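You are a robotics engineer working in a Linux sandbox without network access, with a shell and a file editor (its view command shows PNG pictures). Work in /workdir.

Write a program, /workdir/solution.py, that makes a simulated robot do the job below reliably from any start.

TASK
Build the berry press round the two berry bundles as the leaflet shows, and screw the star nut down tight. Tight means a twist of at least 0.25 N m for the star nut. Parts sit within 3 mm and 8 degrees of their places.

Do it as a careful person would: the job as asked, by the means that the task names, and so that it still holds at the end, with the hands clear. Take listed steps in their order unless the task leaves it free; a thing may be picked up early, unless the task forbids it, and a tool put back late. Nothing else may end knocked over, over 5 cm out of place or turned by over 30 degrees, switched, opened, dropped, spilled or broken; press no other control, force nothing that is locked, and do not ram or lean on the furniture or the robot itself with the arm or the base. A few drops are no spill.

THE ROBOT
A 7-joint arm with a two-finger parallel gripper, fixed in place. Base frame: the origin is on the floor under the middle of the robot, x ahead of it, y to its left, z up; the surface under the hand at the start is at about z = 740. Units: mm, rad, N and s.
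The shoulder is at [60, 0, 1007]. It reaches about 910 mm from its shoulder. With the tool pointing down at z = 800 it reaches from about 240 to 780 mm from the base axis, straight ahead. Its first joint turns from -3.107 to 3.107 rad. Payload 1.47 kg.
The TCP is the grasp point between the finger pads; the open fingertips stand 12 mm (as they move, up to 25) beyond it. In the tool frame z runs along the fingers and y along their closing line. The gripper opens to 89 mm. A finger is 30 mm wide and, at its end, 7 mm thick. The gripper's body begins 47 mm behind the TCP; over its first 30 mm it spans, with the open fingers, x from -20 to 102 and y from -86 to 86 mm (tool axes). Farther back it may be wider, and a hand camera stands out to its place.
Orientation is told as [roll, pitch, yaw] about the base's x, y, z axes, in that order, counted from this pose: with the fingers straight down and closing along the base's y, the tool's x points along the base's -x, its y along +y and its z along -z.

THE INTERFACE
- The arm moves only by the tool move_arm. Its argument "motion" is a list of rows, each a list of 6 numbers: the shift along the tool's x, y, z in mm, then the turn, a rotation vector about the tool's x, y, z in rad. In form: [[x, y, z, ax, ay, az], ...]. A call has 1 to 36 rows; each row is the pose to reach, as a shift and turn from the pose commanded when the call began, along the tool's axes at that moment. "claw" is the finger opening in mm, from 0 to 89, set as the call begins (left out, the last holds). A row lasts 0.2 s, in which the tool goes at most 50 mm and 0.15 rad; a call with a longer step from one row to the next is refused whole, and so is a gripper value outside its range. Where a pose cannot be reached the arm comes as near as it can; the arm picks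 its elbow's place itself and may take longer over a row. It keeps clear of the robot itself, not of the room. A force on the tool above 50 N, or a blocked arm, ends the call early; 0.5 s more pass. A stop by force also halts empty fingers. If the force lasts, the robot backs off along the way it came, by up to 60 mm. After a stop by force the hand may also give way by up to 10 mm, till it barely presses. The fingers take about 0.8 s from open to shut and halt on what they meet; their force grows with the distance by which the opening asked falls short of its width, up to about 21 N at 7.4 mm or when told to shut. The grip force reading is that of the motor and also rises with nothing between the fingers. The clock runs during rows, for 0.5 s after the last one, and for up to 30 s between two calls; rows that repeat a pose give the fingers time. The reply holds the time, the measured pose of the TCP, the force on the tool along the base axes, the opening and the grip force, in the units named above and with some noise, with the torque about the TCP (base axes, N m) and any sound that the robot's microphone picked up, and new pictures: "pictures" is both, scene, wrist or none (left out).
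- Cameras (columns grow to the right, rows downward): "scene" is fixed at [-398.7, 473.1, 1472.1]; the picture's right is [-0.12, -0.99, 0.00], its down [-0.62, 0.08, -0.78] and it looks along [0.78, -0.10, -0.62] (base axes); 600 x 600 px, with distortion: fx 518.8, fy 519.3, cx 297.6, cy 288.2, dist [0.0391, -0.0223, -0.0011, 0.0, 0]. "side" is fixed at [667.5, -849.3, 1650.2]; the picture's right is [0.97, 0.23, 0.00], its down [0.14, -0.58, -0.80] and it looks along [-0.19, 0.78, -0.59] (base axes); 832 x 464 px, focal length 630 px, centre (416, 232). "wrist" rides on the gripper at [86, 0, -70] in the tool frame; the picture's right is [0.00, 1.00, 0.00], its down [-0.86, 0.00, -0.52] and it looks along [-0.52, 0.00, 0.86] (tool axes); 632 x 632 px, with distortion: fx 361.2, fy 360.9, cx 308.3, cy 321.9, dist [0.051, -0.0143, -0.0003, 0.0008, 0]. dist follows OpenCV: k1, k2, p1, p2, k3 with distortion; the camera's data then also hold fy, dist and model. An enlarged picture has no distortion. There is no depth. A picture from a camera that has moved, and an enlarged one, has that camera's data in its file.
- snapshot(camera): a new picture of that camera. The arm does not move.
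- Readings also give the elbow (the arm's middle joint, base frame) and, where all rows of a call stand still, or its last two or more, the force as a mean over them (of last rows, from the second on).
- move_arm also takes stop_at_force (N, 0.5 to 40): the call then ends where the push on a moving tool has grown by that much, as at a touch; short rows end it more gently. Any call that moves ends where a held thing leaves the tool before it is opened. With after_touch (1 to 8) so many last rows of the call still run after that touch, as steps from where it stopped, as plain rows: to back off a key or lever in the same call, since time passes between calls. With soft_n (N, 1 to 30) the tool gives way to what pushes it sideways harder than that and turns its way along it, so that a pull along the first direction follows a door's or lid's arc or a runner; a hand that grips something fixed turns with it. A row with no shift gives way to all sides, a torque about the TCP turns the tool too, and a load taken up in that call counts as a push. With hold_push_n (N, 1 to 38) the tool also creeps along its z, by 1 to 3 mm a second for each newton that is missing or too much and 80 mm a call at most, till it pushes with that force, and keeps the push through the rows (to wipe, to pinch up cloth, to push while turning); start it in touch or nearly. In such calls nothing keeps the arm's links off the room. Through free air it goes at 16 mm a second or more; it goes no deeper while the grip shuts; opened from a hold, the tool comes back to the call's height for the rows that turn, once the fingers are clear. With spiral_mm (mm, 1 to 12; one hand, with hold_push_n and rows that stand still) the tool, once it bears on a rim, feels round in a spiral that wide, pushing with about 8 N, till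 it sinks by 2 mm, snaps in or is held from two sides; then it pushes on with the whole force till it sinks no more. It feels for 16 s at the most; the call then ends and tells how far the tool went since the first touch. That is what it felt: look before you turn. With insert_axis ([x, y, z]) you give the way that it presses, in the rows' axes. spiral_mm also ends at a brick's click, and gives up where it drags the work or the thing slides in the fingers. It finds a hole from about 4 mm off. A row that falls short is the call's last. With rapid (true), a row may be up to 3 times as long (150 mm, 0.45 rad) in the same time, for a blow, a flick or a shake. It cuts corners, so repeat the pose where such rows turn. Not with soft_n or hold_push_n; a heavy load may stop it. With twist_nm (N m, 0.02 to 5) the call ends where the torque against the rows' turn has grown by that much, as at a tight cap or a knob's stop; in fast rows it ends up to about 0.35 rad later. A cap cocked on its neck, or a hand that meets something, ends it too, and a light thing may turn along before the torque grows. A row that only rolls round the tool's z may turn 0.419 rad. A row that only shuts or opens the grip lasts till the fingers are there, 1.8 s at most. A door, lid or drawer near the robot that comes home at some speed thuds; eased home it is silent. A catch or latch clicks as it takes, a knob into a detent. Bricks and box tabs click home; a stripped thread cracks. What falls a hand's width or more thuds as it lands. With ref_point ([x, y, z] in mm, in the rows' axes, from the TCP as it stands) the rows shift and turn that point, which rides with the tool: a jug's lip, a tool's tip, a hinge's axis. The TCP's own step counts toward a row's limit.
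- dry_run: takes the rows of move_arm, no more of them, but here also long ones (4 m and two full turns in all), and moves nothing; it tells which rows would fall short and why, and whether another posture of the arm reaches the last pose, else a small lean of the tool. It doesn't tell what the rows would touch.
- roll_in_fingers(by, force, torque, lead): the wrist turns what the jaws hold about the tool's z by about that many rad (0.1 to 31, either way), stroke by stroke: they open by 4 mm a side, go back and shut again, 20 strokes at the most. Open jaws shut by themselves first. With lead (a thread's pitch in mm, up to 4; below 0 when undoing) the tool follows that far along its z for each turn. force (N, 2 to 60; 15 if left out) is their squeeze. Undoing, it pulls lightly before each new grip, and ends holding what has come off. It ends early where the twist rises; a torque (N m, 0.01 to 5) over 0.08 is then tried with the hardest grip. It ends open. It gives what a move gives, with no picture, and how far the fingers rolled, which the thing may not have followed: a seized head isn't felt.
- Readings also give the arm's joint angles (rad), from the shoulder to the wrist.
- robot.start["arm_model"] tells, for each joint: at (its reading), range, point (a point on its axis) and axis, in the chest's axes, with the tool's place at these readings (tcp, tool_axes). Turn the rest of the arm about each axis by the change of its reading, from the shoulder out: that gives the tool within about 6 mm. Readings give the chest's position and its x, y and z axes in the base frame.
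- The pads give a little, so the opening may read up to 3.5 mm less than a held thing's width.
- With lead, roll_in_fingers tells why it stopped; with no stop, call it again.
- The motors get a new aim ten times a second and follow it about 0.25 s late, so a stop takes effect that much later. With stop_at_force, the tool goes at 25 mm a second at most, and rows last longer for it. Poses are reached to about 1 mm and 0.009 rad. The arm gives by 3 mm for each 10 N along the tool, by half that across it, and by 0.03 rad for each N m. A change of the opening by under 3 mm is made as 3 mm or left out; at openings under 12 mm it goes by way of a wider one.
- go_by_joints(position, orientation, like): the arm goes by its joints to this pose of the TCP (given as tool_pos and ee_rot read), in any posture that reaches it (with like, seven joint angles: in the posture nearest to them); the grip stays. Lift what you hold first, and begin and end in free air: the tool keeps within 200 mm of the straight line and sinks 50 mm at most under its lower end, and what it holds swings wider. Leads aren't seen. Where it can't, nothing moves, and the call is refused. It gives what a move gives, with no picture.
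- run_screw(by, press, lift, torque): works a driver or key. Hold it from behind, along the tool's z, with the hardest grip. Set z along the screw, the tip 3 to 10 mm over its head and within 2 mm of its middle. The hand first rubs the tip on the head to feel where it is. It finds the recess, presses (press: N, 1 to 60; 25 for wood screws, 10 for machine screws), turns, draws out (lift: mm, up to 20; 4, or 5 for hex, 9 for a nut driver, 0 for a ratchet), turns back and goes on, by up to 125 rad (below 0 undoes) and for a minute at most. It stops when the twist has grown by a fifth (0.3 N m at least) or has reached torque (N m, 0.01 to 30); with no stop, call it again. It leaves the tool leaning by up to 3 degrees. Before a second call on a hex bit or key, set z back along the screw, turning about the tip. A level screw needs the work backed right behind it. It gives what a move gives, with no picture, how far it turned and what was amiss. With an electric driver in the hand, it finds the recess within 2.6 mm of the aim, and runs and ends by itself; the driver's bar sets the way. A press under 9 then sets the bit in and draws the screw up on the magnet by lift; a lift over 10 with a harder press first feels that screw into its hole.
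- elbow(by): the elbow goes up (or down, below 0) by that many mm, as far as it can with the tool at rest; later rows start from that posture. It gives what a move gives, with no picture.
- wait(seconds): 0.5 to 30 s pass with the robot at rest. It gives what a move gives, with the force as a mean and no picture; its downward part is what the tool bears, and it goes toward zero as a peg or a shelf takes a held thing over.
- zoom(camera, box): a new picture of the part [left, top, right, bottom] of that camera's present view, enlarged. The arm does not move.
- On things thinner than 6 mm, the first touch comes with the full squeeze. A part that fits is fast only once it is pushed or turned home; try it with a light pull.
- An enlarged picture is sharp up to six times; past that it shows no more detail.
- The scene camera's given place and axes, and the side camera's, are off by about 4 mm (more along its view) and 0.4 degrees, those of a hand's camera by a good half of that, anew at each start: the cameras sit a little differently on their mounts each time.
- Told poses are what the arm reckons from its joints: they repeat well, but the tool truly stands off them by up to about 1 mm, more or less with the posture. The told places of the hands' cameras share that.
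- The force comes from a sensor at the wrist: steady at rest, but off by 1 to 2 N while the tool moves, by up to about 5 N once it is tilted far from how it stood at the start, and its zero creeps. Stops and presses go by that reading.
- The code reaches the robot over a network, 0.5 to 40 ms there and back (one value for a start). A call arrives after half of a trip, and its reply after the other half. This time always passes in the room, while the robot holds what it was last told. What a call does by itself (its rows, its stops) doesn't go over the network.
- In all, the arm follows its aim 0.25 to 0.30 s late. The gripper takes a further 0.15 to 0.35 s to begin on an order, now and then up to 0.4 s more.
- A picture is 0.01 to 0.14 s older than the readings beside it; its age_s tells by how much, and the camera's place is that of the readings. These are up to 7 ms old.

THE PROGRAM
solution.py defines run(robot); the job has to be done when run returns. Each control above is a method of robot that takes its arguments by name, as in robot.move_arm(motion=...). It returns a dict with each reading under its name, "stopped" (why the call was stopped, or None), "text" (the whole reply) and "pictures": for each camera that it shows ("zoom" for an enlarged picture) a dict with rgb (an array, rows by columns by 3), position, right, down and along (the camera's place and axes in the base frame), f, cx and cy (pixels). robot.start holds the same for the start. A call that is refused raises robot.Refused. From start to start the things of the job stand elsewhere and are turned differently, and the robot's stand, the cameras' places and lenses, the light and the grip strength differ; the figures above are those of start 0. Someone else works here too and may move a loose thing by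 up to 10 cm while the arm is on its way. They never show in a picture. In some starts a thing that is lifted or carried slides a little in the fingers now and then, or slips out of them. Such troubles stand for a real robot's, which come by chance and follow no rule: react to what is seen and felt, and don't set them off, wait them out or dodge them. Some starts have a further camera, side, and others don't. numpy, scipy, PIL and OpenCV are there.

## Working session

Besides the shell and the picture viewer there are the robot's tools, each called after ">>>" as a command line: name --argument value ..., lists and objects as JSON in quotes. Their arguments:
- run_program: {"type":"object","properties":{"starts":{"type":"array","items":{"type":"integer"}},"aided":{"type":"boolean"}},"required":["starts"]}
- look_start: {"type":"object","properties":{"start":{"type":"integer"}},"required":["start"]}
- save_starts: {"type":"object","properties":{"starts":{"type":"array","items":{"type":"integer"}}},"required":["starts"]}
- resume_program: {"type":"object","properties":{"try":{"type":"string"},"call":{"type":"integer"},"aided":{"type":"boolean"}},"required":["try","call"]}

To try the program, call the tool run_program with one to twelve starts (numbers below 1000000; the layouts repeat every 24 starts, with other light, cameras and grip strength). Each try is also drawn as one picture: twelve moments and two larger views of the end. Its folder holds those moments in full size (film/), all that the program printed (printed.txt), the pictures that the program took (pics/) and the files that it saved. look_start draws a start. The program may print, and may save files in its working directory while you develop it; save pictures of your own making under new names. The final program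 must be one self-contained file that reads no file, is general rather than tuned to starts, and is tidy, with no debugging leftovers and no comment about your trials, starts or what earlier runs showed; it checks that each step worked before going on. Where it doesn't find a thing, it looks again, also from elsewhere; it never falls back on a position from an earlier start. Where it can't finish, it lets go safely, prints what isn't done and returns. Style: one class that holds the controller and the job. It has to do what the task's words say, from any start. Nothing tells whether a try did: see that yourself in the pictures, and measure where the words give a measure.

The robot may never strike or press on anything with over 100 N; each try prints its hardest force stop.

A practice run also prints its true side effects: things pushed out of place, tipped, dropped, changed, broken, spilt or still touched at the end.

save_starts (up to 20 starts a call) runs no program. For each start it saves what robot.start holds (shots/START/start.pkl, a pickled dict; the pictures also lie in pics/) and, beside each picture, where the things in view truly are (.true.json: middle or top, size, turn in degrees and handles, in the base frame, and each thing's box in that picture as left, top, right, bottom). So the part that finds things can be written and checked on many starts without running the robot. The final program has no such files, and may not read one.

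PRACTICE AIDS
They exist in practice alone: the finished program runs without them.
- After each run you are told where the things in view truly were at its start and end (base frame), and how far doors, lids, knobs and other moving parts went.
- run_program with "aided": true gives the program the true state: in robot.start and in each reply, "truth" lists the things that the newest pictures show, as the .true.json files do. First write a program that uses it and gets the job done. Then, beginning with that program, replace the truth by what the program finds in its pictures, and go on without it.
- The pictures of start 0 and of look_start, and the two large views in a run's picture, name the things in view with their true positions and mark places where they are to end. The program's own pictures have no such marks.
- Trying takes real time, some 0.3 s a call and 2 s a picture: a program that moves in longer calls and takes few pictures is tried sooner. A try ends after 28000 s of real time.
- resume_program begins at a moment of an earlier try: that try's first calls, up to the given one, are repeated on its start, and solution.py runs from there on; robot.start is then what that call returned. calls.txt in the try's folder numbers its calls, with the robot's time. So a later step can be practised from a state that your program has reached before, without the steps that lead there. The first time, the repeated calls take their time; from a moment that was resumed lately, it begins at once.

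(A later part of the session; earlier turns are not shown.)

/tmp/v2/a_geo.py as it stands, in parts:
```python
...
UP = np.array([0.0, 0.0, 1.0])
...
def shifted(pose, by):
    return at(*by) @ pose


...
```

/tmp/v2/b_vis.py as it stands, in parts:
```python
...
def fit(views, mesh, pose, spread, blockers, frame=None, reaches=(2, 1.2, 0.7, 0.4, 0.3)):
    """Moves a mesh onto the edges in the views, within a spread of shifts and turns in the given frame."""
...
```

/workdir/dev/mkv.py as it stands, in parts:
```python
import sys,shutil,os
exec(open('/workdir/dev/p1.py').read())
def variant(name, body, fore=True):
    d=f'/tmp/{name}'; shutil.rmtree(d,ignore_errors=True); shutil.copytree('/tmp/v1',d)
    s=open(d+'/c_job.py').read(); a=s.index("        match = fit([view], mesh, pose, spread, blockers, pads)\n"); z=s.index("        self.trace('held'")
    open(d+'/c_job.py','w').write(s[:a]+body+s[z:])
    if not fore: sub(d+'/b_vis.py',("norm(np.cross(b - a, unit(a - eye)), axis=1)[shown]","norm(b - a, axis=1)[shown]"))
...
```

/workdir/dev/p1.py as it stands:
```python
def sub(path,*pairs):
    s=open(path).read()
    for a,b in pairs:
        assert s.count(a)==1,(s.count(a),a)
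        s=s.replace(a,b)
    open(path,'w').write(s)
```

```bash
cd /workdir && sed -n 420,880p src/c_job.py
```

```text
        return poses is not None and all(self.swing(self.posture(pose)) for pose in poses)

    # ------------------------------------------------------------ camera

    def view_of(self, picture):
        camera = at(*picture['position'])
        camera[:3, :3] = Rotation.from_matrix(np.array([picture[k] for k in ('right', 'down', 'along')]).T).as_matrix()
        rgb = picture['rgb']
        return Record(camera=camera @ self.mount, focal=picture['f'], centre=np.array([picture['cx'], picture['cy']]),
                      tone=cv2.GaussianBlur(np.log(rgb.astype(np.float32) + 20), (0, 0), 0.8),
                      tint=tint_of(rgb) - self.table_tint, hand=NO_FACES, open=np.ones(rgb.shape[:2], np.float32))

    def look(self, points=None, margin=12):
        """A picture from the hand camera, once the arm has come to rest, enlarged round the given points."""
        self.note(self.robot.wait(seconds=0.5))
        size = np.array(self.lens.tone.shape[1::-1])
        low, side = np.zeros(2), size.min()
        if points is not None:
            self.lens.camera = self.tool @ self.camera_in_tool @ self.mount
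            pixels = np.clip(project(self.lens, points), 0, size)
            side = np.clip(np.ptp(pixels, axis=0).max() + 2 * margin, 140, side)
            low = np.clip((pixels.min(0) + pixels.max(0) - side) / 2, 0, size - side)
        reply = self.robot.zoom(camera='wrist', box=[int(v) for v in (*low, *(low + side))])
        view = self.view_of(reply['pictures']['zoom'])
        view.hand = moved(solid(*[box(*b) for b in hand_boxes(self.opening)[:15]]), self.tool).faces
        return view

    def look_from(self, eye, yaw, pitch, points=None):
        """Takes the camera to a place, the tool turned and tipped back as given, and looks; None if it cannot."""
        tool = at(*eye, yaw) @ pitched(pitch) @ FINGERS_DOWN @ at(*-self.camera_in_tool[:3, 3])
        return self.look(points) if self.travel(tool) else None

    def look_at(self, points, slant=0.2, distance=260, earlier=(), margin=30):
        """A picture of these points from about this slant and distance, unlike the given views; None if no way."""
        tilt = np.arccos(self.camera_in_tool[2, 2])
        centre, obstacles = (points.min(0) + points.max(0)) / 2, self.obstacles()
        leans, options = (slant, slant + 0.2, abs(slant - 0.2), slant + 0.4), []
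        for turn, lean, further in product(evenly(12), leans, (0, 70, 150)):
            tool = turn @ pitched(tilt - lean) @ FINGERS_DOWN
            tool = shifted(tool, centre - apply(tool @ self.camera_in_tool, [0, -0.12 * distance, distance + further]))
            joints = self.posture(tool)
            if joints is not None and self.clearance(tool, hand_boxes(self.opening), obstacles) >= 20:
                along = (tool @ self.camera_in_tool)[:3, 2]
                alike_views = sum(max(0, 0.7 - norm(along - view.camera[:3, 2])) for view in earlier)
                travel = np.abs(joints - self.reading['joint angles']).sum()
                options.append((4 * abs(lean - slant) + further / 100 + 8 * alike_views + travel / 5, tool))
        for _, tool in sorted(options, key=lambda option: option[0])[:5]:
            if self.travel(tool):
                return self.look(points, margin)
        return None

    def overview(self, bearings, radius):
        """Pictures straight down from high above the table."""
        tilt = np.arccos(self.camera_in_tool[2, 2])
        eyes = [apply(at(*self.shoulder[:2], TABLE_Z + 560, bearing), [radius, 0, 0]) for bearing in bearings]
        views = [self.look_from(eye, bearing + np.pi, tilt) for eye, bearing in zip(eyes, bearings)]
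        return [view for view in views if view]

    def cover(self, views, things, table_only=False):
        """Marks in the views what the hand and these things take up, so that searches pass it over."""
        faces = faces_of(things)
        for view in views:
            taken = cv2.dilate(silhouette(view, view.hand), np.ones((9, 9)))
            taken |= cv2.dilate(silhouette(view, faces), np.ones((5, 5)))
            view.open = 1 - taken.astype(np.float32)
            if table_only:
                height, width = taken.shape
                spots = on_level(view, np.dstack(np.meshgrid(np.arange(width), np.arange(height))), TABLE_Z)
                view.open *= self.from_edge(spots) > 0

    def from_edge(self, points):
        """How far points lie within the table's edge and the arm's reach."""
        corners, points = self.table_outline, np.asarray(points)[..., :2]
        inward = unit(np.roll(corners, -1, 0) - corners) @ [[0, 1], [-1, 0]]
        within = (points @ inward.T - (corners * inward).sum(1)).min(-1)
        return np.minimum(within, REACH - norm(points - self.shoulder[:2], axis=-1))

    def bearing(self, spot):
        return np.arctan2(*(spot - self.shoulder)[1::-1])

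    def others(self, thing):
        return [other for other in self.things if other is not thing and other.pose is not None]

    def near(self, thing, spot=None):
        """The faces of the things that may stand in front of this one."""
        spot = thing.pose[:3, 3] if spot is None else spot
        return faces_of(other for other in self.others(thing) if norm((other.pose[:3, 3] - spot)[:2]) < 330)

    # ------------------------------------------------------------ finding the things

    def spot_base(self, views):
        """The base's rough place: the best red disc of its size in these views."""
        grid = level_grid([*self.shoulder[:2], TABLE_Z + 30], 900, 4)
        radius = 4 * np.hypot(*np.mgrid[-32:33, -32:33])
        disc = np.where(radius < 87, 1.0, np.where(radius < 125, -0.7, 0))
        score = np.zeros(grid.shape[:2])
        for view in views:
            tint = sampled(view.tint, project(view, grid))
            red = np.clip((tint[..., 0] - 0.4) / 0.35, 0, 1) * (tint[..., 1] < 0.25) * (tint[..., 1] > -0.35)
            red *= apply(inv(view.camera), grid)[..., 2] > 100
            score = np.maximum(score, cv2.filter2D(red, -1, disc))
        return grid[np.unravel_index(score.argmax(), score.shape)]

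    def seek(self, views, mesh, colours, pose, period, radius):
        """The best match of a mesh within a radius of a pose, turned every way; gives score and pose."""
        yaws = np.arange(0, period - 0.01, np.pi / 12)
        _, pose = outline_search(views, mesh, colours, [spun(mesh, pose, yaw) for yaw in yaws], radius, 3)
        yaws = np.linspace(-0.18, 0.18, 7)
        return outline_search(views, mesh, colours, [spun(mesh, pose, yaw) for yaw in yaws], 12, 1.5)

    def likely_spots(self, views, colours, height):
        """The spots on the table where these colours show most."""
        grid = level_grid(apply(self.base.pose, UP * height), 750, 5)
        heat = cv2.GaussianBlur(sum(np.maximum(evidence(view, grid, colours), 0) for view in views), (0, 0), 4)
        spots = []
        for _ in range(4):
            row, column = np.unravel_index(heat.argmax(), heat.shape)
            if not spots or heat[row, column] > 0.02:
                spots.append(grid[row, column])
            cv2.circle(heat, (int(column), int(row)), 18, 0, -1)
        return spots

    def add(self, kind, pose):
        self.things.append(Record(kind=kind, pose=pose, place=None, last_pose=None, views=[], put_off=False,
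                                  leeway=1.8 if kind == 'top hoop' else LEEWAY))
        return self.things[-1]

    def find_base(self, rough, radius):
        """Finds the base near its rough place; gives the views, which show the whole table."""
        views = self.overview(self.bearing(rough) + np.array([-0.6, 0.6, 0]), radius)
        if not views:
            raise RuntimeError('the table cannot be looked at')
        around = level_grid([*rough[:2], TABLE_Z], 200, 4)
        self.table_tint = np.median(sampled(views[-1].tint, project(views[-1], around)).reshape(-1, 3), 0)
        for view in views:
            view.tint -= self.table_tint
        self.cover(views, [])
        score, pose = self.seek(views[-1:], MESHES['base'], ['red'], at(*rough[:2], TABLE_Z), 2 * np.pi, 90)
        if score < 0.4:
            raise RuntimeError('the base is not to be seen')
        self.base = self.add('base', fit(views[-1:], MESHES['base'], pose, [3, 3, 8, 0, 0, 0.05], NO_FACES).pose)
        self.base.pose[2, 3] = TABLE_Z
        return views

    def find_table(self, views):
        """The rectangle round the table's colour, cut back to where that colour prevails."""
        self.cover(views, [self.base])
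        grid = level_grid(self.base.pose[:3, 3], 750, 5)
        votes = np.array([evidence(view, grid, ['table']) for view in views])
        seen, top = votes.any(0), (votes > 0.3).any(0).astype(np.uint8)
        top = cv2.morphologyEx(cv2.morphologyEx(top, cv2.MORPH_CLOSE, np.ones((3, 3))), cv2.MORPH_OPEN, np.ones((7, 7)))
        _, labels, sizes, _ = cv2.connectedComponentsWithStats(top)
        top = labels == 1 + sizes[1:, cv2.CC_STAT_AREA].argmax()
        centre, size, angle = cv2.minAreaRect(grid[top, :2].astype(np.float32))
        frame = at(*centre, yaw=np.radians(angle))
        spots = apply(inv(frame), grid)[..., :2]
        inside = (np.abs(spots) < np.array(size) / 2).all(-1)
        limits = []
        for axis in (0, 1):
            strips = np.arange(-size[axis] / 2, size[axis] / 2 + 8, 8)
            table, whole = (np.histogram(spots[inside & mask, axis], strips)[0] for mask in (top, top | seen))
            kept = np.nonzero(table > 0.5 * whole)[0]
            limits += [strips[kept[0]] + 4, strips[kept[-1]] + 4]
        self.table_outline = apply(frame, np.c_[rectangle(*limits), np.zeros(4)])[:, :2]

    def find_leaflet(self, views):
        pose = self.base.pose @ at(200)
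        for radius, step in ((150, 8), (60, 4), (20, 4)):
            poses = [pose @ at(yaw=radius * share) for share in np.linspace(-0.001, 0.001, 7)]
            score, pose = outline_search(views, MESHES['leaflet'], ['paper'], poses, radius, step)
        if score > 0.1:
            self.add('leaflet', pose)

    def calibrate(self, views):
        """Finds how the camera sits on the hand, and the base's pose, from views of the base from all sides."""
        centre, sightings = self.base.pose[:3, 3], []
        for turn, back, height, pitch in CALIBRATION_VIEWS:
            yaw = self.bearing(centre) + turn
            view = self.look_from(apply(at(*centre, yaw), [-back, 0, height]), yaw, pitch, points_of(self.base))
            if view:
                poses = [shifted(self.base.pose, UP * z) for z in (0, -4, 4, -8, 8)]
                pose = align(view, MESHES['base'], poses, NO_FACES, lattice(view.camera[:3, :3], 10, 10, 0))
                match = fit([view], MESHES['base'], pose, [5, 5, 5, 0.02, 0.02, 0.03], NO_FACES,
                            reaches=(1.5, 1, 1, 0.7, 0.7, 0.5, 0.4, 0.3))
                if match.quality > 0.55:
                    sightings.append((view.camera, inv(view.camera) @ match.pose))
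        if len(sightings) < 3:
            raise RuntimeError('the base cannot be measured')

        def residuals(state):
            ring = self.base.pose @ at(*state[:4]) @ at(z=40)
            errors = [untwist(inv(ring) @ camera @ twist(state[4:]) @ seen @ at(z=40)) for camera, seen in sightings]
            errors = np.array(errors) / [0.4, 0.4, 0.6, 0.003, 0.003, 0.005]
            return np.r_[errors.ravel(), state[2], state[4:] / [3, 3, 6, 0.006, 0.006, 0.006]]

        state = least_squares(residuals, np.zeros(10), loss='soft_l1').x
        self.base.pose = self.base.pose @ at(*state[:4])
        self.mount = twist(state[4:])
        for view in views:
            view.camera = view.camera @ self.mount

    def find_parts(self, views):
        pieces = [MESHES['rack']] + [moved(MESHES['stave'], slot) for slot in RACK_SLOTS]
        full_rack = Record(faces=np.concatenate([piece.faces for piece in pieces]))
        for _ in range(2):
            self.cover(views, self.things, True)
            matches = [self.seek(views, full_rack, ['tan', 'brown'], at(*spot[:2], TABLE_Z), np.pi, 90)
                       for spot in self.likely_spots(views, ['tan', 'brown'], 40)]
            score, pose = max(matches, key=lambda match: match[0])
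            if score < 0.3:
                raise RuntimeError('a rack of staves is not to be seen')
            self.add('rack', pose)
            for slot in RACK_SLOTS:
                self.add('stave', pose @ slot)
        doubtful = []
        for kind in ('bundle', 'bundle', 'top hoop', 'plate', 'block', 'nut', 'black hoop'):
            self.cover(views, self.things, True)
            colours, period = KINDS[kind].colours, 2 * np.pi / len(KINDS[kind].turns)
            matches = [self.seek(views, MESHES[kind], colours, at(*spot[:2], TABLE_Z), period, 90)
                       for spot in self.likely_spots(views, colours, 15)]
            score, pose = max(matches, key=lambda match: match[0])
            part = self.add(kind, pose)
            doubtful += [part] if score < 0.25 else []
            self.trace('surveyed', self.things[-1], views[-1], pose, score=score, all=[float(m[0]) for m in matches])
        for part in doubtful:
            self.locate(part)

    def best_fit(self, part, views, guesses, spread, **options):
        """The best match from these guesses; one that sinks into the table loses, and in a tie upright wins."""
        def merit(match):
            sunk = apply(match.pose, POINTS[part.kind])[:, 2].min() < TABLE_Z - 6
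            return match.quality - sunk + 0.005 * match.pose[2, 2]

        blockers = self.near(part, guesses[0][:3, 3])
        matches = [fit(views, MESHES[part.kind], guess, spread, blockers, at(*middle(part.kind, guess)), **options)
                   for guess in guesses]
        return max(matches, key=merit)

    def colour_share(self, part, view, pose):
        """From -1 to 1: how well the part's colour shows where it would be seen at this pose."""
        points = apply(pose, POINTS[part.kind][::3])
        points = points[~hidden(view.camera[:3, 3], points, np.concatenate([view.hand, self.near(part, pose[:3, 3])]))]
        view.open[:] = 1
        return evidence(view, points[None], KINDS[part.kind].colours).mean() if len(points) else 0.0

    def inspect(self, part):
        """Measures a loose part from above; False if it is not where it was thought to be."""
        view = self.look_at(points_of(part))
        if view is None:
            return False
        mesh, guesses = MESHES[part.kind], [part.pose]
        self.cover([view], [other for other in self.others(part) if other.kind != 'rack'])
        for side in (0, np.pi) if part.kind == 'bundle' else (0,):
            poses = [spun(mesh, part.pose, side + yaw) for yaw in np.linspace(-0.45, 0.45, 13)]
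            guesses.append(outline_search([view], mesh, KINDS[part.kind].colours, poses, 12, 1)[1])
        match = self.best_fit(part, [view], guesses, [3, 3, 0.5, 0.005, 0.005, 0.1])
        share = self.colour_share(part, view, match.pose)
        self.trace('inspect', part, view, match.pose, quality=match.quality, share=share)
        if match.quality < (0.45 if share > 0.6 else 0.6) or share < -0.3:
            return False
        part.pose, part.views = grounded(part.kind, match.pose), [view]
        return True

    def confirm(self, part):
        """Takes one more picture of a measured part, from where the hand is; False if the part has gone."""
        view = self.look(points_of(part), 30)
        # Pictures from different postures can disagree by a millimetre; then the new one counts alone.
        for views, least in ((part.views[-3:] + [view], 0.45), ([view], 0.7)):
            match = self.best_fit(part, views, [part.pose], [1.5, 1.5, 1, 0.02, 0.02, 0.03])
            self.trace('confirm', part, view, match.pose, quality=match.latest, mean=match.quality)
            if match.latest > least:
                part.pose, part.views = grounded(part.kind, match.pose), views
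                return True
        return False

    def same_colour(self, part):
        colours = {'base': ['red'], 'rack': ['tan']} | {kind: info.colours for kind, info in KINDS.items()}
        return [other for other in self.others(part) if colours.get(other.kind) == colours[part.kind]]

    def identify(self, part, spot):
        """Looks at a spot from three sides for a part that may stand or lie there in any way."""
        size = 45 + norm(np.ptp(POINTS[part.kind], axis=0)[[0, 2]]) / 2
        room, views = box_corners(np.array([[-size, size, -size, size, 0, 70]])) + [*spot[:2], TABLE_Z], []
        for slant in (0.2, 0.6, 0.6):
            view = self.look_at(room, slant, 320, views, 0)
            views += [view] if view else []
        return len(views) > 1 and self.recognise(part, spot, views)

    def remeasure(self, part):
        """Looks afresh at a part that may not stand as it was thought to."""
        part.last_pose = part.pose
        self.identify(part, middle(part.kind, part.pose))

    def guess_poses(self, part, spot, views):
        """Poses near a spot at which the part would fill its colour in the views, at rest on the table or not."""
        colours, votes = KINDS[part.kind].colours, []
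        self.cover(views, self.same_colour(part), True)
        for view in views:
            vote = likeness(view.tint, colours) * view.open
            vote = np.where(silhouette(view, self.near(part, spot)), np.maximum(vote, 0), vote)
            votes.append(cv2.GaussianBlur(vote, (0, 0), 1.5))
        tumbled = tumble_search(views, votes, POINTS[part.kind], np.r_[spot[:2], TABLE_Z])[:4]
        at_rest = [self.seek(views, MESHES[part.kind], colours, resting(part.kind, lie, spot), 2 * np.pi, 90)[1]
                   for lie in KINDS[part.kind].lies]
        guesses = [pose @ turn for pose in tumbled for turn in evenly(4)]
        guesses += [spun(MESHES[part.kind], pose, yaw) for pose in at_rest for yaw in (0, np.pi)]
        guesses += [self.base.pose @ KINDS[part.kind].places[0]] if part.kind in ON_SPINDLE else []
        return guesses + ([] if part.last_pose is None else [part.last_pose])

    def recognise(self, part, spot, views):
        options = dict(spread=[5, 5, 5, 0.15, 0.15, 0.15], reaches=(4, 3, 2, 1.2, 0.7, 0.4))
        match = self.best_fit(part, views, self.guess_poses(part, spot, views), **options)
        random = np.random.default_rng(0)
        for turns in (24, 1, 1):
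            if match.quality < 0.88:
                pivot = at(*middle(part.kind, match.pose))
                jolts = random.normal(0, [2, 2, 3, 0.15, 0.15, 0.15], (8, 6))
                guesses = [match.pose @ turn for turn in evenly(turns)]
                guesses += [pivot @ twist(jolt) @ inv(pivot) @ match.pose for jolt in jolts]
                match = self.best_fit(part, views, guesses, **options)
        match = self.best_fit(part, views, [match.pose], [2, 2, 2, 0.05, 0.05, 0.05])
        share = np.mean([self.colour_share(part, view, match.pose) for view in views])
        self.trace('found', part, views[-1], match.pose, quality=match.quality, share=share)
        twins = [other for other in self.others(part) if other.kind == part.kind
                 and norm((middle(part.kind, other.pose) - middle(part.kind, match.pose))[:2]) < 9]
        if match.quality < 0.56 or share < 0.05 or twins or self.from_edge(middle(part.kind, match.pose)) < 0:
            return False
        part.pose, part.views = grounded(part.kind, match.pose), views
        return True

    def search(self, part):
        """Looks for a missing part: round the spot where it was last, then over the whole table."""
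        if self.tool[2, 3] < TABLE_Z + 200 and self.reach(shifted(self.tool, 80 * UP)) is not None:
            self.move(shifted(self.tool, 80 * UP), stop_at_force=8)
        for stage in range(3):
            if stage:
                spread = np.linspace(-0.3, 0.3, 2 + stage) * (1 + stage)
                views = self.overview(self.bearing(self.base.pose[:3, 3]) + spread, 700 - 100 * stage)
            elif part.last_pose is not None:
                room = level_grid([*middle(part.kind, part.last_pose)[:2], TABLE_Z], 220, 220).reshape(-1, 3)
                views = [view for view in [self.look_at(room, 0, 430)] if view]
            else:
                continue
            self.cover(views, self.same_colour(part), True)
            spots = self.likely_spots(views, KINDS[part.kind].colours, 15) if views else []
            spots = spots[:3] + ([] if stage else [middle(part.kind, part.last_pose)])
            if any(self.identify(part, spot) for spot in spots):
                return True
        return False

    def measure_held(self, points=np.zeros((0, 3))):
        """Measures how the part sits in the fingers, where it may have slid or swung; gives the view."""
        part = self.held
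        mesh, pose = MESHES[part.kind], self.tool @ self.in_hand
        part.pose = pose
        view = self.look(np.concatenate([points_of(part), points]), 25)
        pads, blockers = self.tool @ at(z=finger_tip(self.opening) - 10), self.near(part)
        spread = [2, 1, 2, 0.05 if 'hoop' in part.kind else 0.02, 0.06, 0.02]
        match = fit([view], mesh, pose, spread, blockers, pads)
        for angle in (0, -0.15, 0.15, -0.35, 0.35, -0.7, 0.7, -1.1, 1.1):
            if match.quality > (0.9 if abs(angle) < 0.2 else 0.7):
                break
            swung = [pads @ pitched(angle + more) @ inv(pads) @ pose for more in np.r_[0, np.linspace(-0.2, 0.2, 16)]]
            guess = align(view, mesh, swung, blockers, lattice(pads[:3, :3], 9, 0, 12, step=1.5))
            slid = fit([view], mesh, guess, spread, blockers, pads)
            match = slid if slid.quality > match.quality + 0.07 else match
        self.trace('held', part, view, match.pose, quality=match.quality, slid=untwist(inv(pads) @ match.pose @ inv(pose) @ pads))
        part.pose = match.pose
        self.in_hand = inv(self.tool) @ part.pose
        return view

    def trace(self, *items, **named):
        pass

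    # ------------------------------------------------------------ choosing grips

    def obstacles_round(self, spot, without):
        points = self.obstacles(without)
        return points[norm((points - spot)[:, :2], axis=1) < 420]

    def strain(self, tool, width, points, least):
        """What it costs for the hand to come straight to this pose and work there; None if there is no room."""
        if tool[2, 2] > -0.3:
            return None
        gaps = []
        for back, play in ((0, 0), (0, PLAY), (12, PLAY), (30, PLAY), (60, PLAY)):
            gaps.append(self.clearance(tool @ at(z=-back), hand_boxes(width + play), points))
            if gaps[-1] < least:
                return None
        return 6 / min(gaps + [6]) - 1

    def ways_in(self, part, place, slack):
        """The grips with which the part can be put into this place, the easiest first, up to a slack in cost."""
        kind, ways = KINDS[part.kind], []
        points = self.obstacles_round(self.base.pose[:3, 3], part)
        for grip, turn in product(sorted(kind.grips, key=lambda grip: grip.cost), kind.turns):
            if ways and grip.cost > min(way.cost for way in ways) + slack:
                break
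            for drop in kind.drops:
                tool = self.base.pose @ place @ turn @ at(z=drop) @ grip.tool
                strain = self.strain(tool, grip.width, points, 1.0)
                if strain is None:
                    continue
                joints = self.reach(tool, shifted(tool, UP * kind.looks[0]), tool @ at(z=-50))
                if joints is not None:
                    winding = (joints[6] + 3) / 3 if part.kind == 'nut' else 0
                    ways.append(Record(grip=grip, support=self.base, place=place @ turn, drop=drop, looks=kind.looks,
                                       joints=joints, cost=grip.cost + strain + drop / 4 + winding))
                    if strain < 0.5:
                        break
        return sorted(ways, key=lambda way: way.cost)

    def access(self, part, pose, grip, points):
        """The cost and joint angles of taking the part at this pose, or of leaving it there; None if impossible."""
        tool = pose @ grip.tool
        strain = self.strain(tool, grip.width, points, 1.5)
        if strain is None or box_gap(hand_boxes(grip.width + PLAY), apply(inv(grip.tool), POINTS[part.kind])) < 1:
            return None
        joints = self.reach(tool, tool @ at(z=-65), shifted(tool, 30 * UP))
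        return None if joints is None else Record(cost=strain, joints=joints)

    def direct_plan(self, part, pose, ways):
        """The easiest way to take the part at this pose and put it in its place with one grip."""
        best, known = None, {}
        points = self.obstacles_round(pose[:3, 3], part)
        for way, (index, turn) in product(ways, enumerate(alike(part.kind))):
            if best and way.cost >= best.cost:
                break
            if (id(way.grip), index) not in known:
                known[id(way.grip), index] = self.access(part, pose @ turn, way.grip, points)
            pick = known[id(way.grip), index]
            if pick:
                winding = abs(pick.joints[6] - way.joints[6]) + abs(pick.joints[6] - self.reading['joint angles'][6])
                cost = way.cost + pick.cost + winding / 10
                if not best or cost < best.cost:
                    best = Record(turn=turn, way=way, cost=cost)
        return best

    def table_stops(self, part, lie):
        """Groups of places, a free spot on the table each, where the part can be put down lying in this way."""
        size = norm(apply(resting(part.kind, lie, np.zeros(2)), POINTS[part.kind])[:, :2], axis=1).max()
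        spots = level_grid([*self.base.pose[:2, 3], TABLE_Z], 700, 20).reshape(-1, 3)
        reach = norm((spots - self.shoulder)[:, :2], axis=1)
        spots = spots[(reach > 380) & (reach < 690) & (self.from_edge(spots) > size + 25)]
        room = cKDTree(self.obstacles(part)[:, :2]).query(spots[:, :2])[0] - size
        merit = np.minimum(room, 90) - 0.08 * norm((spots - part.pose[:3, 3])[:, :2], axis=1)
        chosen = []
        for k in np.argsort(-merit):
            if room[k] > 8 and len(chosen) < 8 and all(norm(spots[k] - spot) > 70 for spot in chosen):
                chosen.append(spots[k])
        return [[Record(support=None, place=resting(part.kind, turn @ lie, spot), drop=0.0, looks=(30,))
                 for turn in evenly(12)] for spot in chosen]

    def rack_slots(self):
        return [(rack, slot) for rack in self.things if rack.kind == 'rack' for slot in RACK_SLOTS]

    def stops(self, part):
        """Groups of places where the part can be stood upright for a new grip; for a stave, the empty rack slots."""
        if part.kind != 'stave':
            return self.table_stops(part, at())
        staves = [middle('stave', other.pose) for other in self.others(part) if other.kind == 'stave']
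```

```bash
cd /workdir && sed -n 880,1340p src/c_job.py
```

```text
        staves = [middle('stave', other.pose) for other in self.others(part) if other.kind == 'stave']
        slots = [(rack, slot) for rack, slot in self.rack_slots()
                 if all(norm(middle('stave', rack.pose @ slot) - stave) > 15 for stave in staves)]
        slots.sort(key=lambda item: norm(apply(item[0].pose, item[1][:3, 3]) - self.shoulder))
        return [[Record(support=rack, place=slot @ turn, drop=1.0, looks=(110, 26)) for turn in evenly(2)]
                for rack, slot in slots]

    def picks(self, part, pose, known=None):
        """The easiest of these grips, or of its usual ones, that can take the part at this pose."""
        kind, points, picks = KINDS[part.kind], self.obstacles_round(pose[:3, 3], part), []
        known = known or kind.grips + kind.spare + (level_grips(pose) if part.kind == 'bundle' else [])
        for grip, turn in product(sorted(known, key=lambda grip: grip.cost), alike(part.kind)):
            pick = self.access(part, pose @ turn, grip, points) if len(picks) < 40 else None
            if pick:
                picks.append(Record(grip=grip, turn=turn, joints=pick.joints, cost=grip.cost + pick.cost))
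        return sorted(picks, key=lambda pick: pick.cost)

    def ways_aside(self, part, picks, group):
        """For each stop of a group, the easiest of these picks that can leave the part there; the easiest first."""
        plans = []
        for stop in group:
            points = self.obstacles_round(pose_of(stop)[:3, 3], part)
            for pick in picks:
                there = self.access(part, pose_of(stop), pick.grip, points)
                if there:
                    cost = pick.cost + there.cost + np.abs(there.joints - pick.joints)[4:].sum() / 4
                    plans.append(Record(turn=pick.turn, way=Record(grip=pick.grip, **vars(stop)), cost=cost))
                    break
        return sorted(plans, key=lambda plan: plan.cost)

    def staged_plan(self, part, pose, ways):
        """The easiest way to take the part at this pose to a stop from which one more grip puts it in its place."""
        picks = self.picks(part, pose)
        for group in self.stops(part) if picks else []:
            plans = []
            for plan in self.ways_aside(part, picks, group):
                onward = self.direct_plan(part, pose_of(plan.way), ways[:40])
                if onward:
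                    plan.cost += onward.cost
                    plans.append(plan)
            if plans:
                return min(plans, key=lambda plan: plan.cost)
        return None

    def righting_plan(self, part, pose, lies):
        """A way to stand a tumbled plate on its rim so that it falls flat, or to lay it ready for that."""
        picks = [pick for grip in KINDS['plate'].spare for pick in self.picks(part, pose, [grip])[:2]]
        picks.sort(key=lambda pick: pick.cost)
        for lie in lies if picks else []:
            for group in self.table_stops(part, lie)[:3]:
                for plan in self.ways_aside(part, picks, group)[:3]:
                    if lie is not ON_SIDE or self.righting_plan(part, pose_of(plan.way), TOPPLING):
                        return plan
        return None

    def rescue_plan(self, part):
        """Any way to take a part that hangs or leans somewhere and put it on the table, if need be as it is."""
        for pick in self.picks(part, part.pose, pinch_grips(part.kind))[:10]:
            for lie in KINDS[part.kind].lies + [part.pose @ pick.turn]:
                for group in self.table_stops(part, lie)[:2]:
                    for plan in self.ways_aside(part, [pick], group):
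                        return plan
        return None

    def plan(self, part, place):
        """How to grip the part and where to take it: to its place, to a stop on the way, or to a freer spot."""
        if part.kind == 'plate' and part.pose[2, 2] < 0.5:
            return self.righting_plan(part, part.pose, TOPPLING + [ON_SIDE]) or self.rescue_plan(part)
        ways = self.ways_in(part, place, 3.5)
        if not ways:
            return None
        direct = self.direct_plan(part, part.pose, ways)
        if direct and direct.cost < ways[0].cost + 3.5:
            return direct
        staged = self.staged_plan(part, part.pose, ways)
        if direct or staged:
            return direct if direct and (not staged or direct.cost < staged.cost + 2) else staged
        picks, aside = self.picks(part, part.pose), None
        for lie in nearest_lies(part.kind, part.pose) if picks else []:
            for group in self.table_stops(part, lie)[:4]:
                for plan in self.ways_aside(part, picks, group):
                    if self.staged_plan(part, pose_of(plan.way), ways):
                        return plan
                    aside = aside or plan
        return self.direct_plan(part, part.pose, self.ways_in(part, place, np.inf)) or aside or self.rescue_plan(part)

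    # ------------------------------------------------------------ handling

    def holding(self):
        return max(1.5, self.grip_width - 7) < self.opening < self.grip_width + 5

    def held_height(self):
        return (inv(self.base.pose) @ self.tool @ self.in_hand)[2, 3]

    def lose(self, part):
        part.last_pose, part.pose = part.pose, None

    def draw_clear(self):
        """Slides the held part out from under the base's tray, if it reaches under it."""
        points, tray, obstacles = points_of(self.held), points_of(self.base), self.obstacles(self.held)
        tray, around = cKDTree(tray[tray[:, 2] > TABLE_Z + 12, :2]), cKDTree(obstacles)
        low = points[points[:, 2] < TABLE_Z + 17]
        outward = np.arctan2(*(self.held.pose - self.base.pose)[1::-1, 3])
        shifts = [apply(at(yaw=outward + turn), [length, 0, 1])
                  for length in range(0, 60, 5) for turn in (0, 0.5, -0.5, 1, -1)]
        shifts = [shift for shift in shifts if tray.query((low + shift)[:, :2])[0].min(initial=9) > 4]
        if not shifts or not shifts[0][:2].any():
            return True

        def room(shift):
            hand = self.clearance(shifted(self.tool, shift + 3 * UP), hand_boxes(self.opening), obstacles)
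            return min(around.query(points + shift)[0].min(), hand, 4)

        return self.move(shifted(self.tool, max(shifts, key=room)), 4, stop_at_force=8)

    def lift(self):
        """Raises the held part straight up, clear of what it stood in or beside."""
        if not self.draw_clear():
            return False
        points, obstacles = apply(self.tool @ self.in_hand, POINTS[self.held.kind]), self.obstacles(self.held)
        beside = obstacles[cKDTree(points[:, :2]).query(obstacles[:, :2])[0] < 15]
        rises = np.arange(beside[:, 2].max(initial=0) - points[:, 2].min() + 12, 30, -20)
        rise = next((rise for rise in rises if self.reach(shifted(self.tool, UP * rise)) is not None), 30)
        return self.move(shifted(self.tool, UP * rise), 5, stop_at_force=15)

    def close_on(self, part, grip):
        """Brings the open fingers round the part and shuts them; draws back if they do not get hold of it."""
        tool = part.pose @ grip.tool
        self.move(tool @ at(z=-45))
        if not self.move(tool, 5, stop_at_force=5):
            grip.cost += 0.5
        elif self.confirm(part):
            self.set_fingers(0)
            self.grip_width = grip.width
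            self.trace('gripped', part, width=grip.width, opening=self.opening, force=self.reading['grasp_force'])
            if self.holding():
                return True
            grip.cost += 0.5
            self.set_fingers(grip.width + PLAY)
        self.move(tool @ at(z=-65), 10)
        return False

    def true_up_racks(self, part):
        """Corrects a rack's place by a closely measured stave that stands upright in it."""
        for rack, slot in self.rack_slots() if part.kind == 'stave' and abs(part.pose[2, 2]) > 0.9995 else []:
            error = middle('stave', part.pose) - middle('stave', rack.pose @ slot)
            if norm(error) < 6:
                self.trace('trued', rack, error=error)
                rack.pose = shifted(rack.pose, error * [1, 1, 0])

    def pick(self, part, grip, turn):
        """Takes the part; False if it was not where it was thought to be or the grip failed."""
        part.pose = part.pose @ turn
        if not self.travel(part.pose @ grip.tool @ at(z=-65)):
            grip.cost += 2
            return False
        self.set_fingers(grip.width + PLAY)
        if self.confirm(part) and self.close_on(part, grip):
            self.held, self.in_hand = part, inv(self.tool) @ part.pose
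            self.true_up_racks(part)
            return True
        grip.cost += 0.5
        self.remeasure(part)
        return False

    def let_go(self):
        self.held.pose, self.held = self.tool @ self.in_hand, None
        self.set_fingers(self.grip_width + PLAY)
        self.move(self.tool @ at(z=-50), 12)

    def line_up(self, way):
        """Looks at the held part and at what is to take it; gives the pose that the part is to get."""
        if not way.support:
            self.measure_held()
            return way.place
        support = way.support
        points = points_of(support)
        view = self.measure_held(points[norm((points - apply(support.pose, way.place[:3, 3]))[:, :2], axis=1) < 70])
        match = fit([view], MESHES[support.kind], support.pose, [1, 1, 1, 0.002, 0.002, 0.01], self.near(support),
                    reaches=(1.5, 1, 0.7, 0.4, 0.3))
        self.trace('base', support, view, match.pose, quality=match.quality, off=untwist(inv(support.pose) @ match.pose))
        return (match.pose if match.quality > 0.5 else support.pose) @ way.place

    def can_finish(self, way, goal):
        """Whether the hand, with the part sitting as it does, has room and reach to bring it to the goal."""
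        tool = shifted(goal, UP * way.drop) @ inv(self.in_hand)
        as_planned = np.abs(untwist(self.in_hand @ way.grip.tool) / [6, 6, 6, 0.05, 0.05, 0.05]).max() < 1
        return (self.strain(tool, self.grip_width, self.obstacles(self.held), 0.3) is not None
                and (as_planned or self.reach(tool, shifted(tool, UP * way.looks[0])) is not None))

    def lower(self, tool):
        """Lowers the held part to this pose; if it lands on the spindle's tip, it feels round for it with its hole."""
        if self.move(tool, 2.5, stop_at_force=5) or self.held.kind not in ('plate', 'block') or not self.holding():
            return
        if abs(self.held_height() - SPINDLE_TOP) < 8:
            down = (-self.tool[2, :3]).tolist()
            self.note(self.robot.move_arm(motion=[[0.0] * 6] * 3, hold_push_n=4, spiral_mm=4, insert_axis=down))
            self.trace('note', self.held, left=(self.tool - tool)[:3, 3], force=self.reading['ft_force'])
            self.move(shifted(self.tool, UP * (tool - self.tool)[2, 3]), 2.5, stop_at_force=5)

    def deliver(self, way):
        """Lines the held part up and lowers it until it is home; False if it is not."""
        goal = pose_of(way)

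        def above(height):
            return shifted(goal, UP * height) @ inv(self.in_hand)

        if not self.travel(above(way.looks[0])):
            return False
        for nudge in (0, 2, -2):
            for height in way.looks:
                if height != way.looks[0] and not self.move(above(height), 5, stop_at_force=5):
                    break
                if not self.holding():
                    return False
                goal = shifted(self.line_up(way), nudge * unit(self.tool[:3, 0] * [1, 1, 0]))
                if not self.can_finish(way, goal):
                    self.move(shifted(self.tool, UP * (way.looks[0] - height)), 8)
                    return False
                if np.abs(untwist(inv(self.tool) @ above(height)) / [1, 1, 4, 0.02, 0.02, 0.02]).max() > 0.5:
                    self.move(above(height), 5, rest=1)
            else:
                self.lower(above(way.drop))
                self.trace('lowered', self.held, left=(self.tool - above(way.drop))[:3, 3], force=self.reading['ft_force'])
                if (self.tool - above(0))[2, 3] < max(8, way.drop + 2.5):
                    return self.holding()
            if not self.holding():
                return False
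            self.move(shifted(self.tool, UP * (above(way.looks[0]) - self.tool)[2, 3]), 8)
        return False

    def tip_down(self, place):
        """Tips the held top hoop until its far side rests on the staves, so that it cannot swing into them."""
        _, side, depth = self.in_hand[:3, 3]
        pivot, angle = at(z=depth - 7), (self.held_height() - place[2, 3]) / (2 * side)
        self.move(self.tool @ pivot @ rolled(angle) @ inv(pivot), rest=1, stop_at_force=5)
        self.trace('tipped', self.held, angle=angle, force=self.reading['ft_force'], moment=self.reading['moment'])

    def set_down(self):
        """Puts the held part on a free spot; failing that, lowers it until it touches and gives False."""
        part = self.held
        part.pose = self.tool @ self.in_hand
        grip = Record(tool=inv(self.in_hand), width=self.grip_width)
        hold = [Record(grip=grip, turn=at(), joints=np.array(self.reading['joint angles']), cost=0)]
        groups = self.stops(part) + self.table_stops(part, part.pose)
        options = filter(None, (self.ways_aside(part, hold, group) for group in groups))
        delivered = any(self.holding() and self.deliver(plans[0].way) for plans in islice(options, 2))
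        if not delivered and self.holding():
            lowest = apply(self.tool @ self.in_hand, POINTS[part.kind])[:, 2].min()
            self.move(shifted(self.tool, UP * (TABLE_Z - lowest)), 5, stop_at_force=4)
        self.let_go()
        return delivered

    def misfit(self, part, place):
        """The shift and turn by which the part is off its place."""
        goal = self.base.pose @ place @ at(z=20)
        errors = [untwist(inv(goal) @ part.pose @ turn @ at(z=20)) for turn in alike(part.kind)]
        return min(errors, key=lambda error: norm(error[3:]))

    def in_place(self, part, place, aside=None, turned=0.1):
        error = np.abs(self.misfit(part, place))
        return (norm(error[:2]) < (aside or part.leeway) and error[2] < 3 and error[3:5].max() < 0.06
                and (error[5] < turned or part.kind == 'plate'))

    def slide_home(self, part, place):
        """Takes the top hoop, which lies on the staves but off its place, by a lug and slides it there."""
        part.leeway = LEEWAY
        for pick in self.picks(part, part.pose, lug_grips())[:1]:
            if self.pick(part, pick.grip, pick.turn):
                start, turn = part.pose, -self.misfit(part, place)[5]
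                shift = (self.base.pose - start)[:3, 3] * [1, 1, 0]
                for share in np.linspace(0, 1, int(abs(turn) / 0.2) + 2)[1:]:
                    pose = shifted(start @ at(yaw=share * turn), share * shift)
                    if not self.move(pose @ inv(self.in_hand), 1, rest=1, stop_at_force=8):
                        break
                self.let_go()

    def seated(self, part, place):
        """Looks whether a part that has just been let go sits in its place."""
        part.pose = self.base.pose @ place
        view = self.look(points_of(part), 20)
        yaws = np.linspace(-0.3, 0.3, 7) if part.kind in ON_SPINDLE else [0]
        match = self.best_fit(part, [view], [part.pose @ at(yaw=yaw) for yaw in yaws], [0.7, 0.7, 2, 0.02, 0.02, 0.08])
        self.trace('seated', part, view, match.pose, quality=match.quality, off=untwist(inv(part.pose) @ match.pose))
        part.pose = match.pose
        return match.quality > 0.55 and self.in_place(part, place)

    def threaded(self):
        """Whether the held nut sits on the spindle and withstands a light pull."""
        start = self.tool
        if norm((start @ self.in_hand - self.base.pose)[:2, 3]) > 5:
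            return False
        self.move(shifted(start, 5 * UP), 0.4, stop_at_force=6)
        self.trace('pulled', self.held, rise=(self.tool - start)[2, 3], force=self.reading['ft_force'])
        if (self.tool - start)[2, 3] > 2.5:
            return False
        self.note(self.robot.move_arm(motion=[[0.0] * 6] * 6, hold_push_n=1))
        return True

    def start_thread(self):
        """Turns the held nut on the spindle under a light push; True if the thread has taken it."""
        self.move(shifted(self.tool, -8 * UP), 0.4, stop_at_force=3)
        angles = np.arange(0.15, min(2.7 - self.reading['joint angles'][6], 5.4), 0.15)
        self.note(self.robot.move_arm(motion=[[0, 0, 0, 0, 0, float(angle)] for angle in angles], hold_push_n=4,
                                      twist_nm=0.2, ref_point=self.in_hand[:3, 3].tolist()))
        self.trace('turned', self.held, h=self.held_height(), angle=angles[-1], moment=self.reading['moment'])
        if self.held_height() < SPINDLE_TOP - 8:
            # Only a nut that is upside down slips so far over the tip.
            self.in_hand = self.in_hand @ at(z=18) @ OVERTURNED
            return False
        return self.threaded()

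    def tighten(self):
        """Turns the nut until it stands still under more than the twist asked for; False if the jaws lose it."""
        for _ in range(8):
            reply = self.robot.roll_in_fingers(by=4 * np.pi, lead=THREAD_PITCH, torque=1.4 * TIGHT)
            self.note(reply)
            self.trace('rolled', None, by=reply['fingers rolled'], z=self.tool[2, 3] - TABLE_Z, stopped=reply['stopped'])
            if self.opening < self.grip_width - 7:
                break
            if 'torque' in str(reply['stopped']) and abs(reply['fingers rolled']) < 0.3:
                return True
        return False

    def on_block(self, nut):
        """Draws the hand up from the nut and measures it; True if it has got all the way down to the block."""
        self.move(self.tool @ at(z=-70), 12)
        self.set_fingers(max(self.opening, self.grip_width + PLAY))
        view = self.look(points_of(nut), 50)
        guesses = [self.base.pose @ at(z=z) @ turn
                   for z, turn in product(np.linspace(BLOCK_TOP, SPINDLE_TOP, 3), evenly(36)[:6])]
        match = self.best_fit(nut, [view], guesses, [1, 1, 4, 0.02, 0.02, 0.1])
        self.trace('nut', nut, view, match.pose, quality=match.quality, off=untwist(inv(self.base.pose) @ match.pose))
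        nut.pose = match.pose
        return match.quality > 0.45 and (inv(self.base.pose) @ nut.pose)[2, 3] < BLOCK_TOP + 2.5

    # ------------------------------------------------------------ the job

    def locate(self, part):
        if part.pose is not None and not self.inspect(part):
            self.lose(part)
        if part.pose is None and not self.search(part):
            raise RuntimeError(f'the {part.kind} is not to be found')

    def attempt(self, part, places):
        """Takes the part to the first free place, or to a stop on the way; gives its place once it is in one."""
        self.locate(part)
        for place in places:
            if part.kind != 'nut' and self.in_place(part, place):
                return place
        if part.kind == 'top hoop' and self.in_place(part, places[0], 8, QUARTER):
            return self.slide_home(part, places[0])
        plan = self.plan(part, places[0])
        self.trace('plan', part, plan=plan and [plan.way.grip.tool, plan.way.grip.width, plan.way.support and plan.way.support.kind, plan.way.drop, plan.cost])
        if plan is None and part.put_off:
            raise RuntimeError(f'the {part.kind} cannot be gripped')
        part.put_off = plan is None
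        if part.put_off or not self.pick(part, plan.way.grip, plan.turn):
            return None
        final = plan.way.support is self.base
        if part.kind == 'nut' and final and self.threaded():
            self.held = None
            return places[0]
        if self.lift() and self.deliver(plan.way):
            if part.kind == 'top hoop' and final:
                self.tip_down(places[0])
            if part.kind != 'nut' or not final:
                self.let_go()
                return places[0] if final and self.seated(part, plan.way.place) else None
            if self.start_thread():
                self.held = None
                return places[0]
            self.lift()
        if self.holding():
            plan.way.grip.cost += 1
            if not self.set_down():
                self.remeasure(part)
        else:
            self.let_go()
            self.lose(part)
        return None

    def count_placed(self, kind):
        return sum(thing.kind == kind and thing.place is not None for thing in self.things)

    def rank(self, part):
        """The order for loose parts: those in the way on the base, those that stand upright, the near ones."""
        spot = middle(part.kind, part.pose)
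        return (part.put_off, norm((spot - self.base.pose[:3, 3])[:2]) > 110, abs(part.pose[2, 2]) < 0.9,
                norm(spot - self.shoulder))

    def fit_next(self, kind):
        places = [place for place in KINDS[kind].places if not any(place is thing.place for thing in self.things)]
        loose = [thing for thing in self.things if thing.kind == kind and thing.place is None]
        for _ in range(14):
            for part in loose:
                if part.pose is None:
                    self.locate(part)
            part = min(loose, key=self.rank)
            part.place = self.attempt(part, places)
            if part.place is not None:
                part.pose, part.views = self.base.pose @ part.place, []
                return
        raise RuntimeError(f'the {kind} does not go into its place')

    def survey(self):
        """Finds all the things; if one does not show, it begins again and looks from elsewhere."""
        views = [self.view_of(self.robot.start['pictures']['scene'])]
        for radius in (600, 540, 640):
            try:
                views = self.find_base(self.spot_base(views), radius)
                self.find_table(views)
                self.find_leaflet(views)
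                self.calibrate(views)
                self.find_parts(views)
                return
            except RuntimeError as error:
                reason = error
            self.mount, self.table_tint = np.eye(4), np.zeros(3, np.float32)
            views = self.overview(np.linspace(-1.2, 1.2, 4), radius)
            self.things = []
        raise reason

    def build(self):
        """Puts the parts in and tightens the nut, which is taken anew if it does not get tight."""
        for _ in range(4):
            for kind, info in KINDS.items():
                while self.count_placed(kind) < len(info.places):
                    self.fit_next(kind)
            nut = next(thing for thing in self.things if thing.kind == 'nut')
            tight = self.tighten()
            if self.on_block(nut) and tight:
                return
            nut.place = None
        raise RuntimeError('the nut does not get tight')

    def give_up(self, reason):
        """Puts down what the hand holds, draws the hand back and tells what is left to do."""
        try:
            if self.held and self.holding():
                self.set_down()
            else:
                self.set_fingers(self.opening + PLAY)
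            self.move(shifted(self.tool, 60 * UP), 10, stop_at_force=8)
        except self.robot.Refused as refusal:
            print(f'The hand could not be drawn back: {refusal}')
        missing = [kind for kind, info in KINDS.items() if self.count_placed(kind) < len(info.places)]
        print(f'Not finished: {reason}. Still to do:', ', '.join(missing + ['tightening the nut.']))

    def work(self):
        try:
            self.survey()
            self.build()
        except Exception as reason:
            self.give_up(reason)
        else:
            print('The press is built and the star nut is tight.')


def run(robot):
    PressBuilder(robot).work()
```

```bash
cd /workdir && cat > dev/mkv2.py <<'E'
import sys,shutil,os
exec(open('/workdir/dev/p1.py').read())
def variant(name, good, margin, step=3):
    d=f'/tmp/{name}'; shutil.rmtree(d,ignore_errors=True); shutil.copytree('/workdir/dev/src_045',d)
    sub(d+'/c_job.py',("""        match = fit([view], mesh, pose, spread, blockers, pads)
        for angle""",f"""        match = fit([view], mesh, pose, spread, blockers, pads)
        if match.quality < {good}:
            sunk = [fit([view], mesh, shifted(pose, -depth * UP), spread, blockers, pads) for depth in range({step}, 31, {step})]
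            match = max([match] + sunk, key=lambda other: other.quality + {margin} * (other is match))
        for angle"""))
variant('v4',0.92,0.03); variant('v5',0.88,0.07)
E
python dev/mkv2.py; (OMP_NUM_THREADS=1 python dev/k64.py /tmp/v4 v4 stave,bundle > /tmp/o4.txt 2>&1 &) ; OMP_NUM_THREADS=1 timeout 570 python dev/k64.py /tmp/v5 v5 stave,bundle > /tmp/o5.txt 2>&1; sleep 5; cat /tmp/o4.txt /tmp/o5.txt
```

```text
stave end-on  | none 0(0)/36 m0.2 q0.84 0.1s | small 1(0)/72 m0.7 q0.84 0.1s | slide 14(2)/36 m3.7 q0.83 0.2s | far 17(4)/36 m3.7 q0.78 0.2s | swing 29(10)/36 m8.4 q0.71 0.2s
stave         | none 0(0)/24 m0.1 q0.84 0.1s | small 1(0)/48 m0.2 q0.79 0.1s | slide 8(1)/24 m0.8 q0.87 0.2s | far 11(5)/24 m1.7 q0.83 0.2s | swing 12(5)/24 m4.9 q0.73 0.3s
bundle        | none 0(0)/20 m0.1 q0.89 0.0s | small 0(0)/40 m0.1 q0.89 0.1s | slide 0(0)/20 m0.2 q0.88 0.3s | far 1(1)/20 m0.1 q0.87 0.3s | swing 2(2)/20 m0.4 q0.70 0.4s
```

```bash
cd /workdir && sed -n 1,130p src/b_vis.py
```

```text
# ---------------------------------------------------------------- pictures

def project(view, points):
    local = apply(inv(view.camera), points)
    return view.focal * local[..., :2] / np.maximum(local[..., 2:], 1.0) + view.centre


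def on_level(view, pixels, z):
    """Where the rays through these pixels meet the level z."""
    flat = (np.asarray(pixels, float) - view.centre) / view.focal
    rays = np.concatenate([flat, np.ones_like(flat[..., :1])], -1) @ view.camera[:3, :3].T
    return view.camera[:3, 3] + rays * (z - view.camera[2, 3]) / np.minimum(rays[..., 2:], -1e-3)


def sampled(image, pixels, border=cv2.BORDER_CONSTANT):
    pixels = pixels.astype(np.float32)
    return cv2.remap(image, pixels[..., 0], pixels[..., 1], cv2.INTER_LINEAR, borderMode=border)


def facing(faces, eye):
    return faces[((eye - faces[:, 0]) * faces[:, 3]).sum(1) > 0]


def filled(triangles, shape):
    mask = np.zeros(shape, np.uint8)
    for triangle in np.round(np.clip(triangles, -2e4, 2e4) * 8).astype(np.int32):
        cv2.fillConvexPoly(mask, triangle, 1, cv2.LINE_8, 3)
    return mask


def silhouette(view, faces):
    faces = facing(faces, view.camera[:3, 3])[:, :3]
    ahead = (apply(inv(view.camera), faces)[..., 2] > 1).all(1)
    return filled(project(view, faces[ahead]), view.tone.shape[:2])


def hidden(eye, points, faces):
    """Which of the points lie behind a face."""
    faces = facing(faces, eye)
    a, b, c = (faces[:, k] - eye for k in range(3))
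    rays = points - eye
    within = (np.cross(a, b) @ rays.T < 0) & (np.cross(b, c) @ rays.T < 0) & (np.cross(c, a) @ rays.T < 0)
    face, point = np.nonzero(within)
    share = (a[face] * faces[face, 3]).sum(1) / (rays[point] * faces[face, 3]).sum(1)
    result = np.zeros(len(points), bool)
    result[point[(1 - share) * norm(rays[point], axis=1) > 0.4]] = True
    return result


def visible_edges(mesh, eye, blockers, gap=2.0):
    """Points on the outline and the creases that the eye sees, with their directions."""
    a, b, left, right = (mesh.edges[:, k] for k in range(4))
    sees_left, sees_right = ((eye - a) * left).sum(1) > 0, ((eye - a) * right).sum(1) > 0
    shown = np.nonzero((sees_left != sees_right) | (sees_left & mesh.creases))[0]
    counts = np.maximum(1, np.round(norm(b - a, axis=1)[shown] / gap)).astype(int)
    edge = np.repeat(shown, counts)
    share = (np.arange(len(edge)) - np.repeat(np.cumsum(counts) - counts, counts) + 0.5) / np.repeat(counts, counts)
    points = a[edge] + (b - a)[edge] * share[:, None]
    free = ~hidden(eye, points, np.concatenate([mesh.faces, blockers]))
    return points[free], unit(b - a)[edge][free]


def match_edges(view, mesh, blockers, reach):
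    """Pairs the mesh's edges with the picture's: points, directions across, gaps, weights and tolerances."""
    eye = view.camera[:3, 3]
    points, along = visible_edges(mesh, eye, blockers)
    pixels = project(view, points)
    inside = ((pixels > 4) & (pixels < np.array(view.tone.shape[1::-1]) - 5)).all(1)
    points, along, pixels = points[inside], along[inside], pixels[inside]
    if not len(points):
        return points, along, np.zeros(0), np.zeros(0), np.zeros(0)
    across = unit(np.cross(along, points - eye))
    tangent = unit(project(view, points + 0.1 * along) - pixels)
    normal = tangent @ [[0, 1], [-1, 0]]
    scale = ((project(view, points + 0.1 * across) - pixels) * normal).sum(1) / 0.1
    width = np.maximum(reach * np.abs(scale), 1.0)[:, None]
    span = int(3 * np.median(width)) + 4
    steps = np.arange(-span, span + 1)
    line = pixels[:, None] + steps[None, :, None] * normal[:, None]
    tone = sum(sampled(view.tone, line + side * tangent[:, None], cv2.BORDER_REPLICATE) for side in (-2, 0, 2)) / 3
    slope = norm(tone[:, 2:] - tone[:, :-2], axis=2) / 2
    crest = (slope[:, 1:-1] >= slope[:, :-2]) & (slope[:, 1:-1] > slope[:, 2:])
    merit = crest * np.minimum(slope[:, 1:-1], 0.15) ** 0.7 * np.exp(-0.5 * (steps[2:-2] / width) ** 2)
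    row, best = np.arange(len(points)), merit.argmax(1)
    before, peak, after = (slope[row, best + k] for k in range(3))
    vertex = 0.5 * (before - after) / np.minimum(before - 2 * peak + after, -1e-9)
    offset = steps[2:-2][best] + np.clip(vertex, -0.5, 0.5)
    weight = np.clip((peak - 0.008) / 0.03, 0, 1) * (merit[row, best] > 0)
    return points, across, offset / scale, weight, np.maximum(0.5, 1.2 / np.abs(scale))


def fit(views, mesh, pose, spread, blockers, frame=None, reaches=(2, 1.2, 0.7, 0.4, 0.3)):
    """Moves a mesh onto the edges in the views, within a spread of shifts and turns in the given frame."""
    frame = pose if frame is None else frame
    spread = np.array(spread, float) + 1e-7
    state = np.zeros(6)
    for reach in reaches:
        pivot = frame @ twist(state * spread)
        shape = moved(mesh, pivot @ inv(frame) @ pose)
        found = [match_edges(view, shape, np.concatenate([view.hand, blockers]), reach) for view in views]
        points, across, gaps, weights, limits = (np.concatenate(items) for items in zip(*found))
        rows = np.c_[across @ frame[:3, :3], np.cross(points - pivot[:3, 3], across) @ frame[:3, :3]] * spread
        change = np.zeros(6)
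        for _ in range(8):
            trust = 4 * weights / (1 + ((rows @ change - gaps) / (reach * limits)) ** 2)
            change = np.linalg.solve((rows.T * trust) @ rows + np.eye(6), (rows.T * trust) @ gaps - state)
        state += change
    hits = np.split(weights * (np.abs(rows @ change - gaps) < limits), np.cumsum([len(item[0]) for item in found])[:-1])
    shares = [share.sum() / (len(share) + 5) for share in hits]
    return Record(pose=frame @ twist(state * spread) @ inv(frame) @ pose, quality=np.mean(shares), latest=shares[-1])


def align(view, mesh, poses, blockers, shifts):
    """Of these poses, each tried at these shifts, the one whose edges lie best on the picture's."""
    slope = np.abs(cv2.Sobel(view.tone, -1, 1, 0)) + np.abs(cv2.Sobel(view.tone, -1, 0, 1))
    slope = cv2.GaussianBlur(np.minimum(norm(slope, axis=2) / 8, 0.05), (0, 0), 1.5)
    points, _ = visible_edges(moved(mesh, poses[0]), view.camera[:3, 3], np.concatenate([view.hand, blockers]))
    points = apply(inv(poses[0]), points[::len(points) // 400 + 1])
    if not len(points):
        return poses[0]
    merit = np.array([sampled(slope, project(view, apply(pose, points) + shifts[:, None])).mean(1) for pose in poses])
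    best, shift = np.unravel_index(merit.argmax(), merit.shape)
    return shifted(poses[best], shifts[shift])


def lattice(axes, *spans, step=0.8):
    """Shifts along the given axes (columns), up to a span to either side."""
    return np.array(list(product(*(np.arange(-span, span + 0.01, step) for span in spans)))) @ axes.T
```

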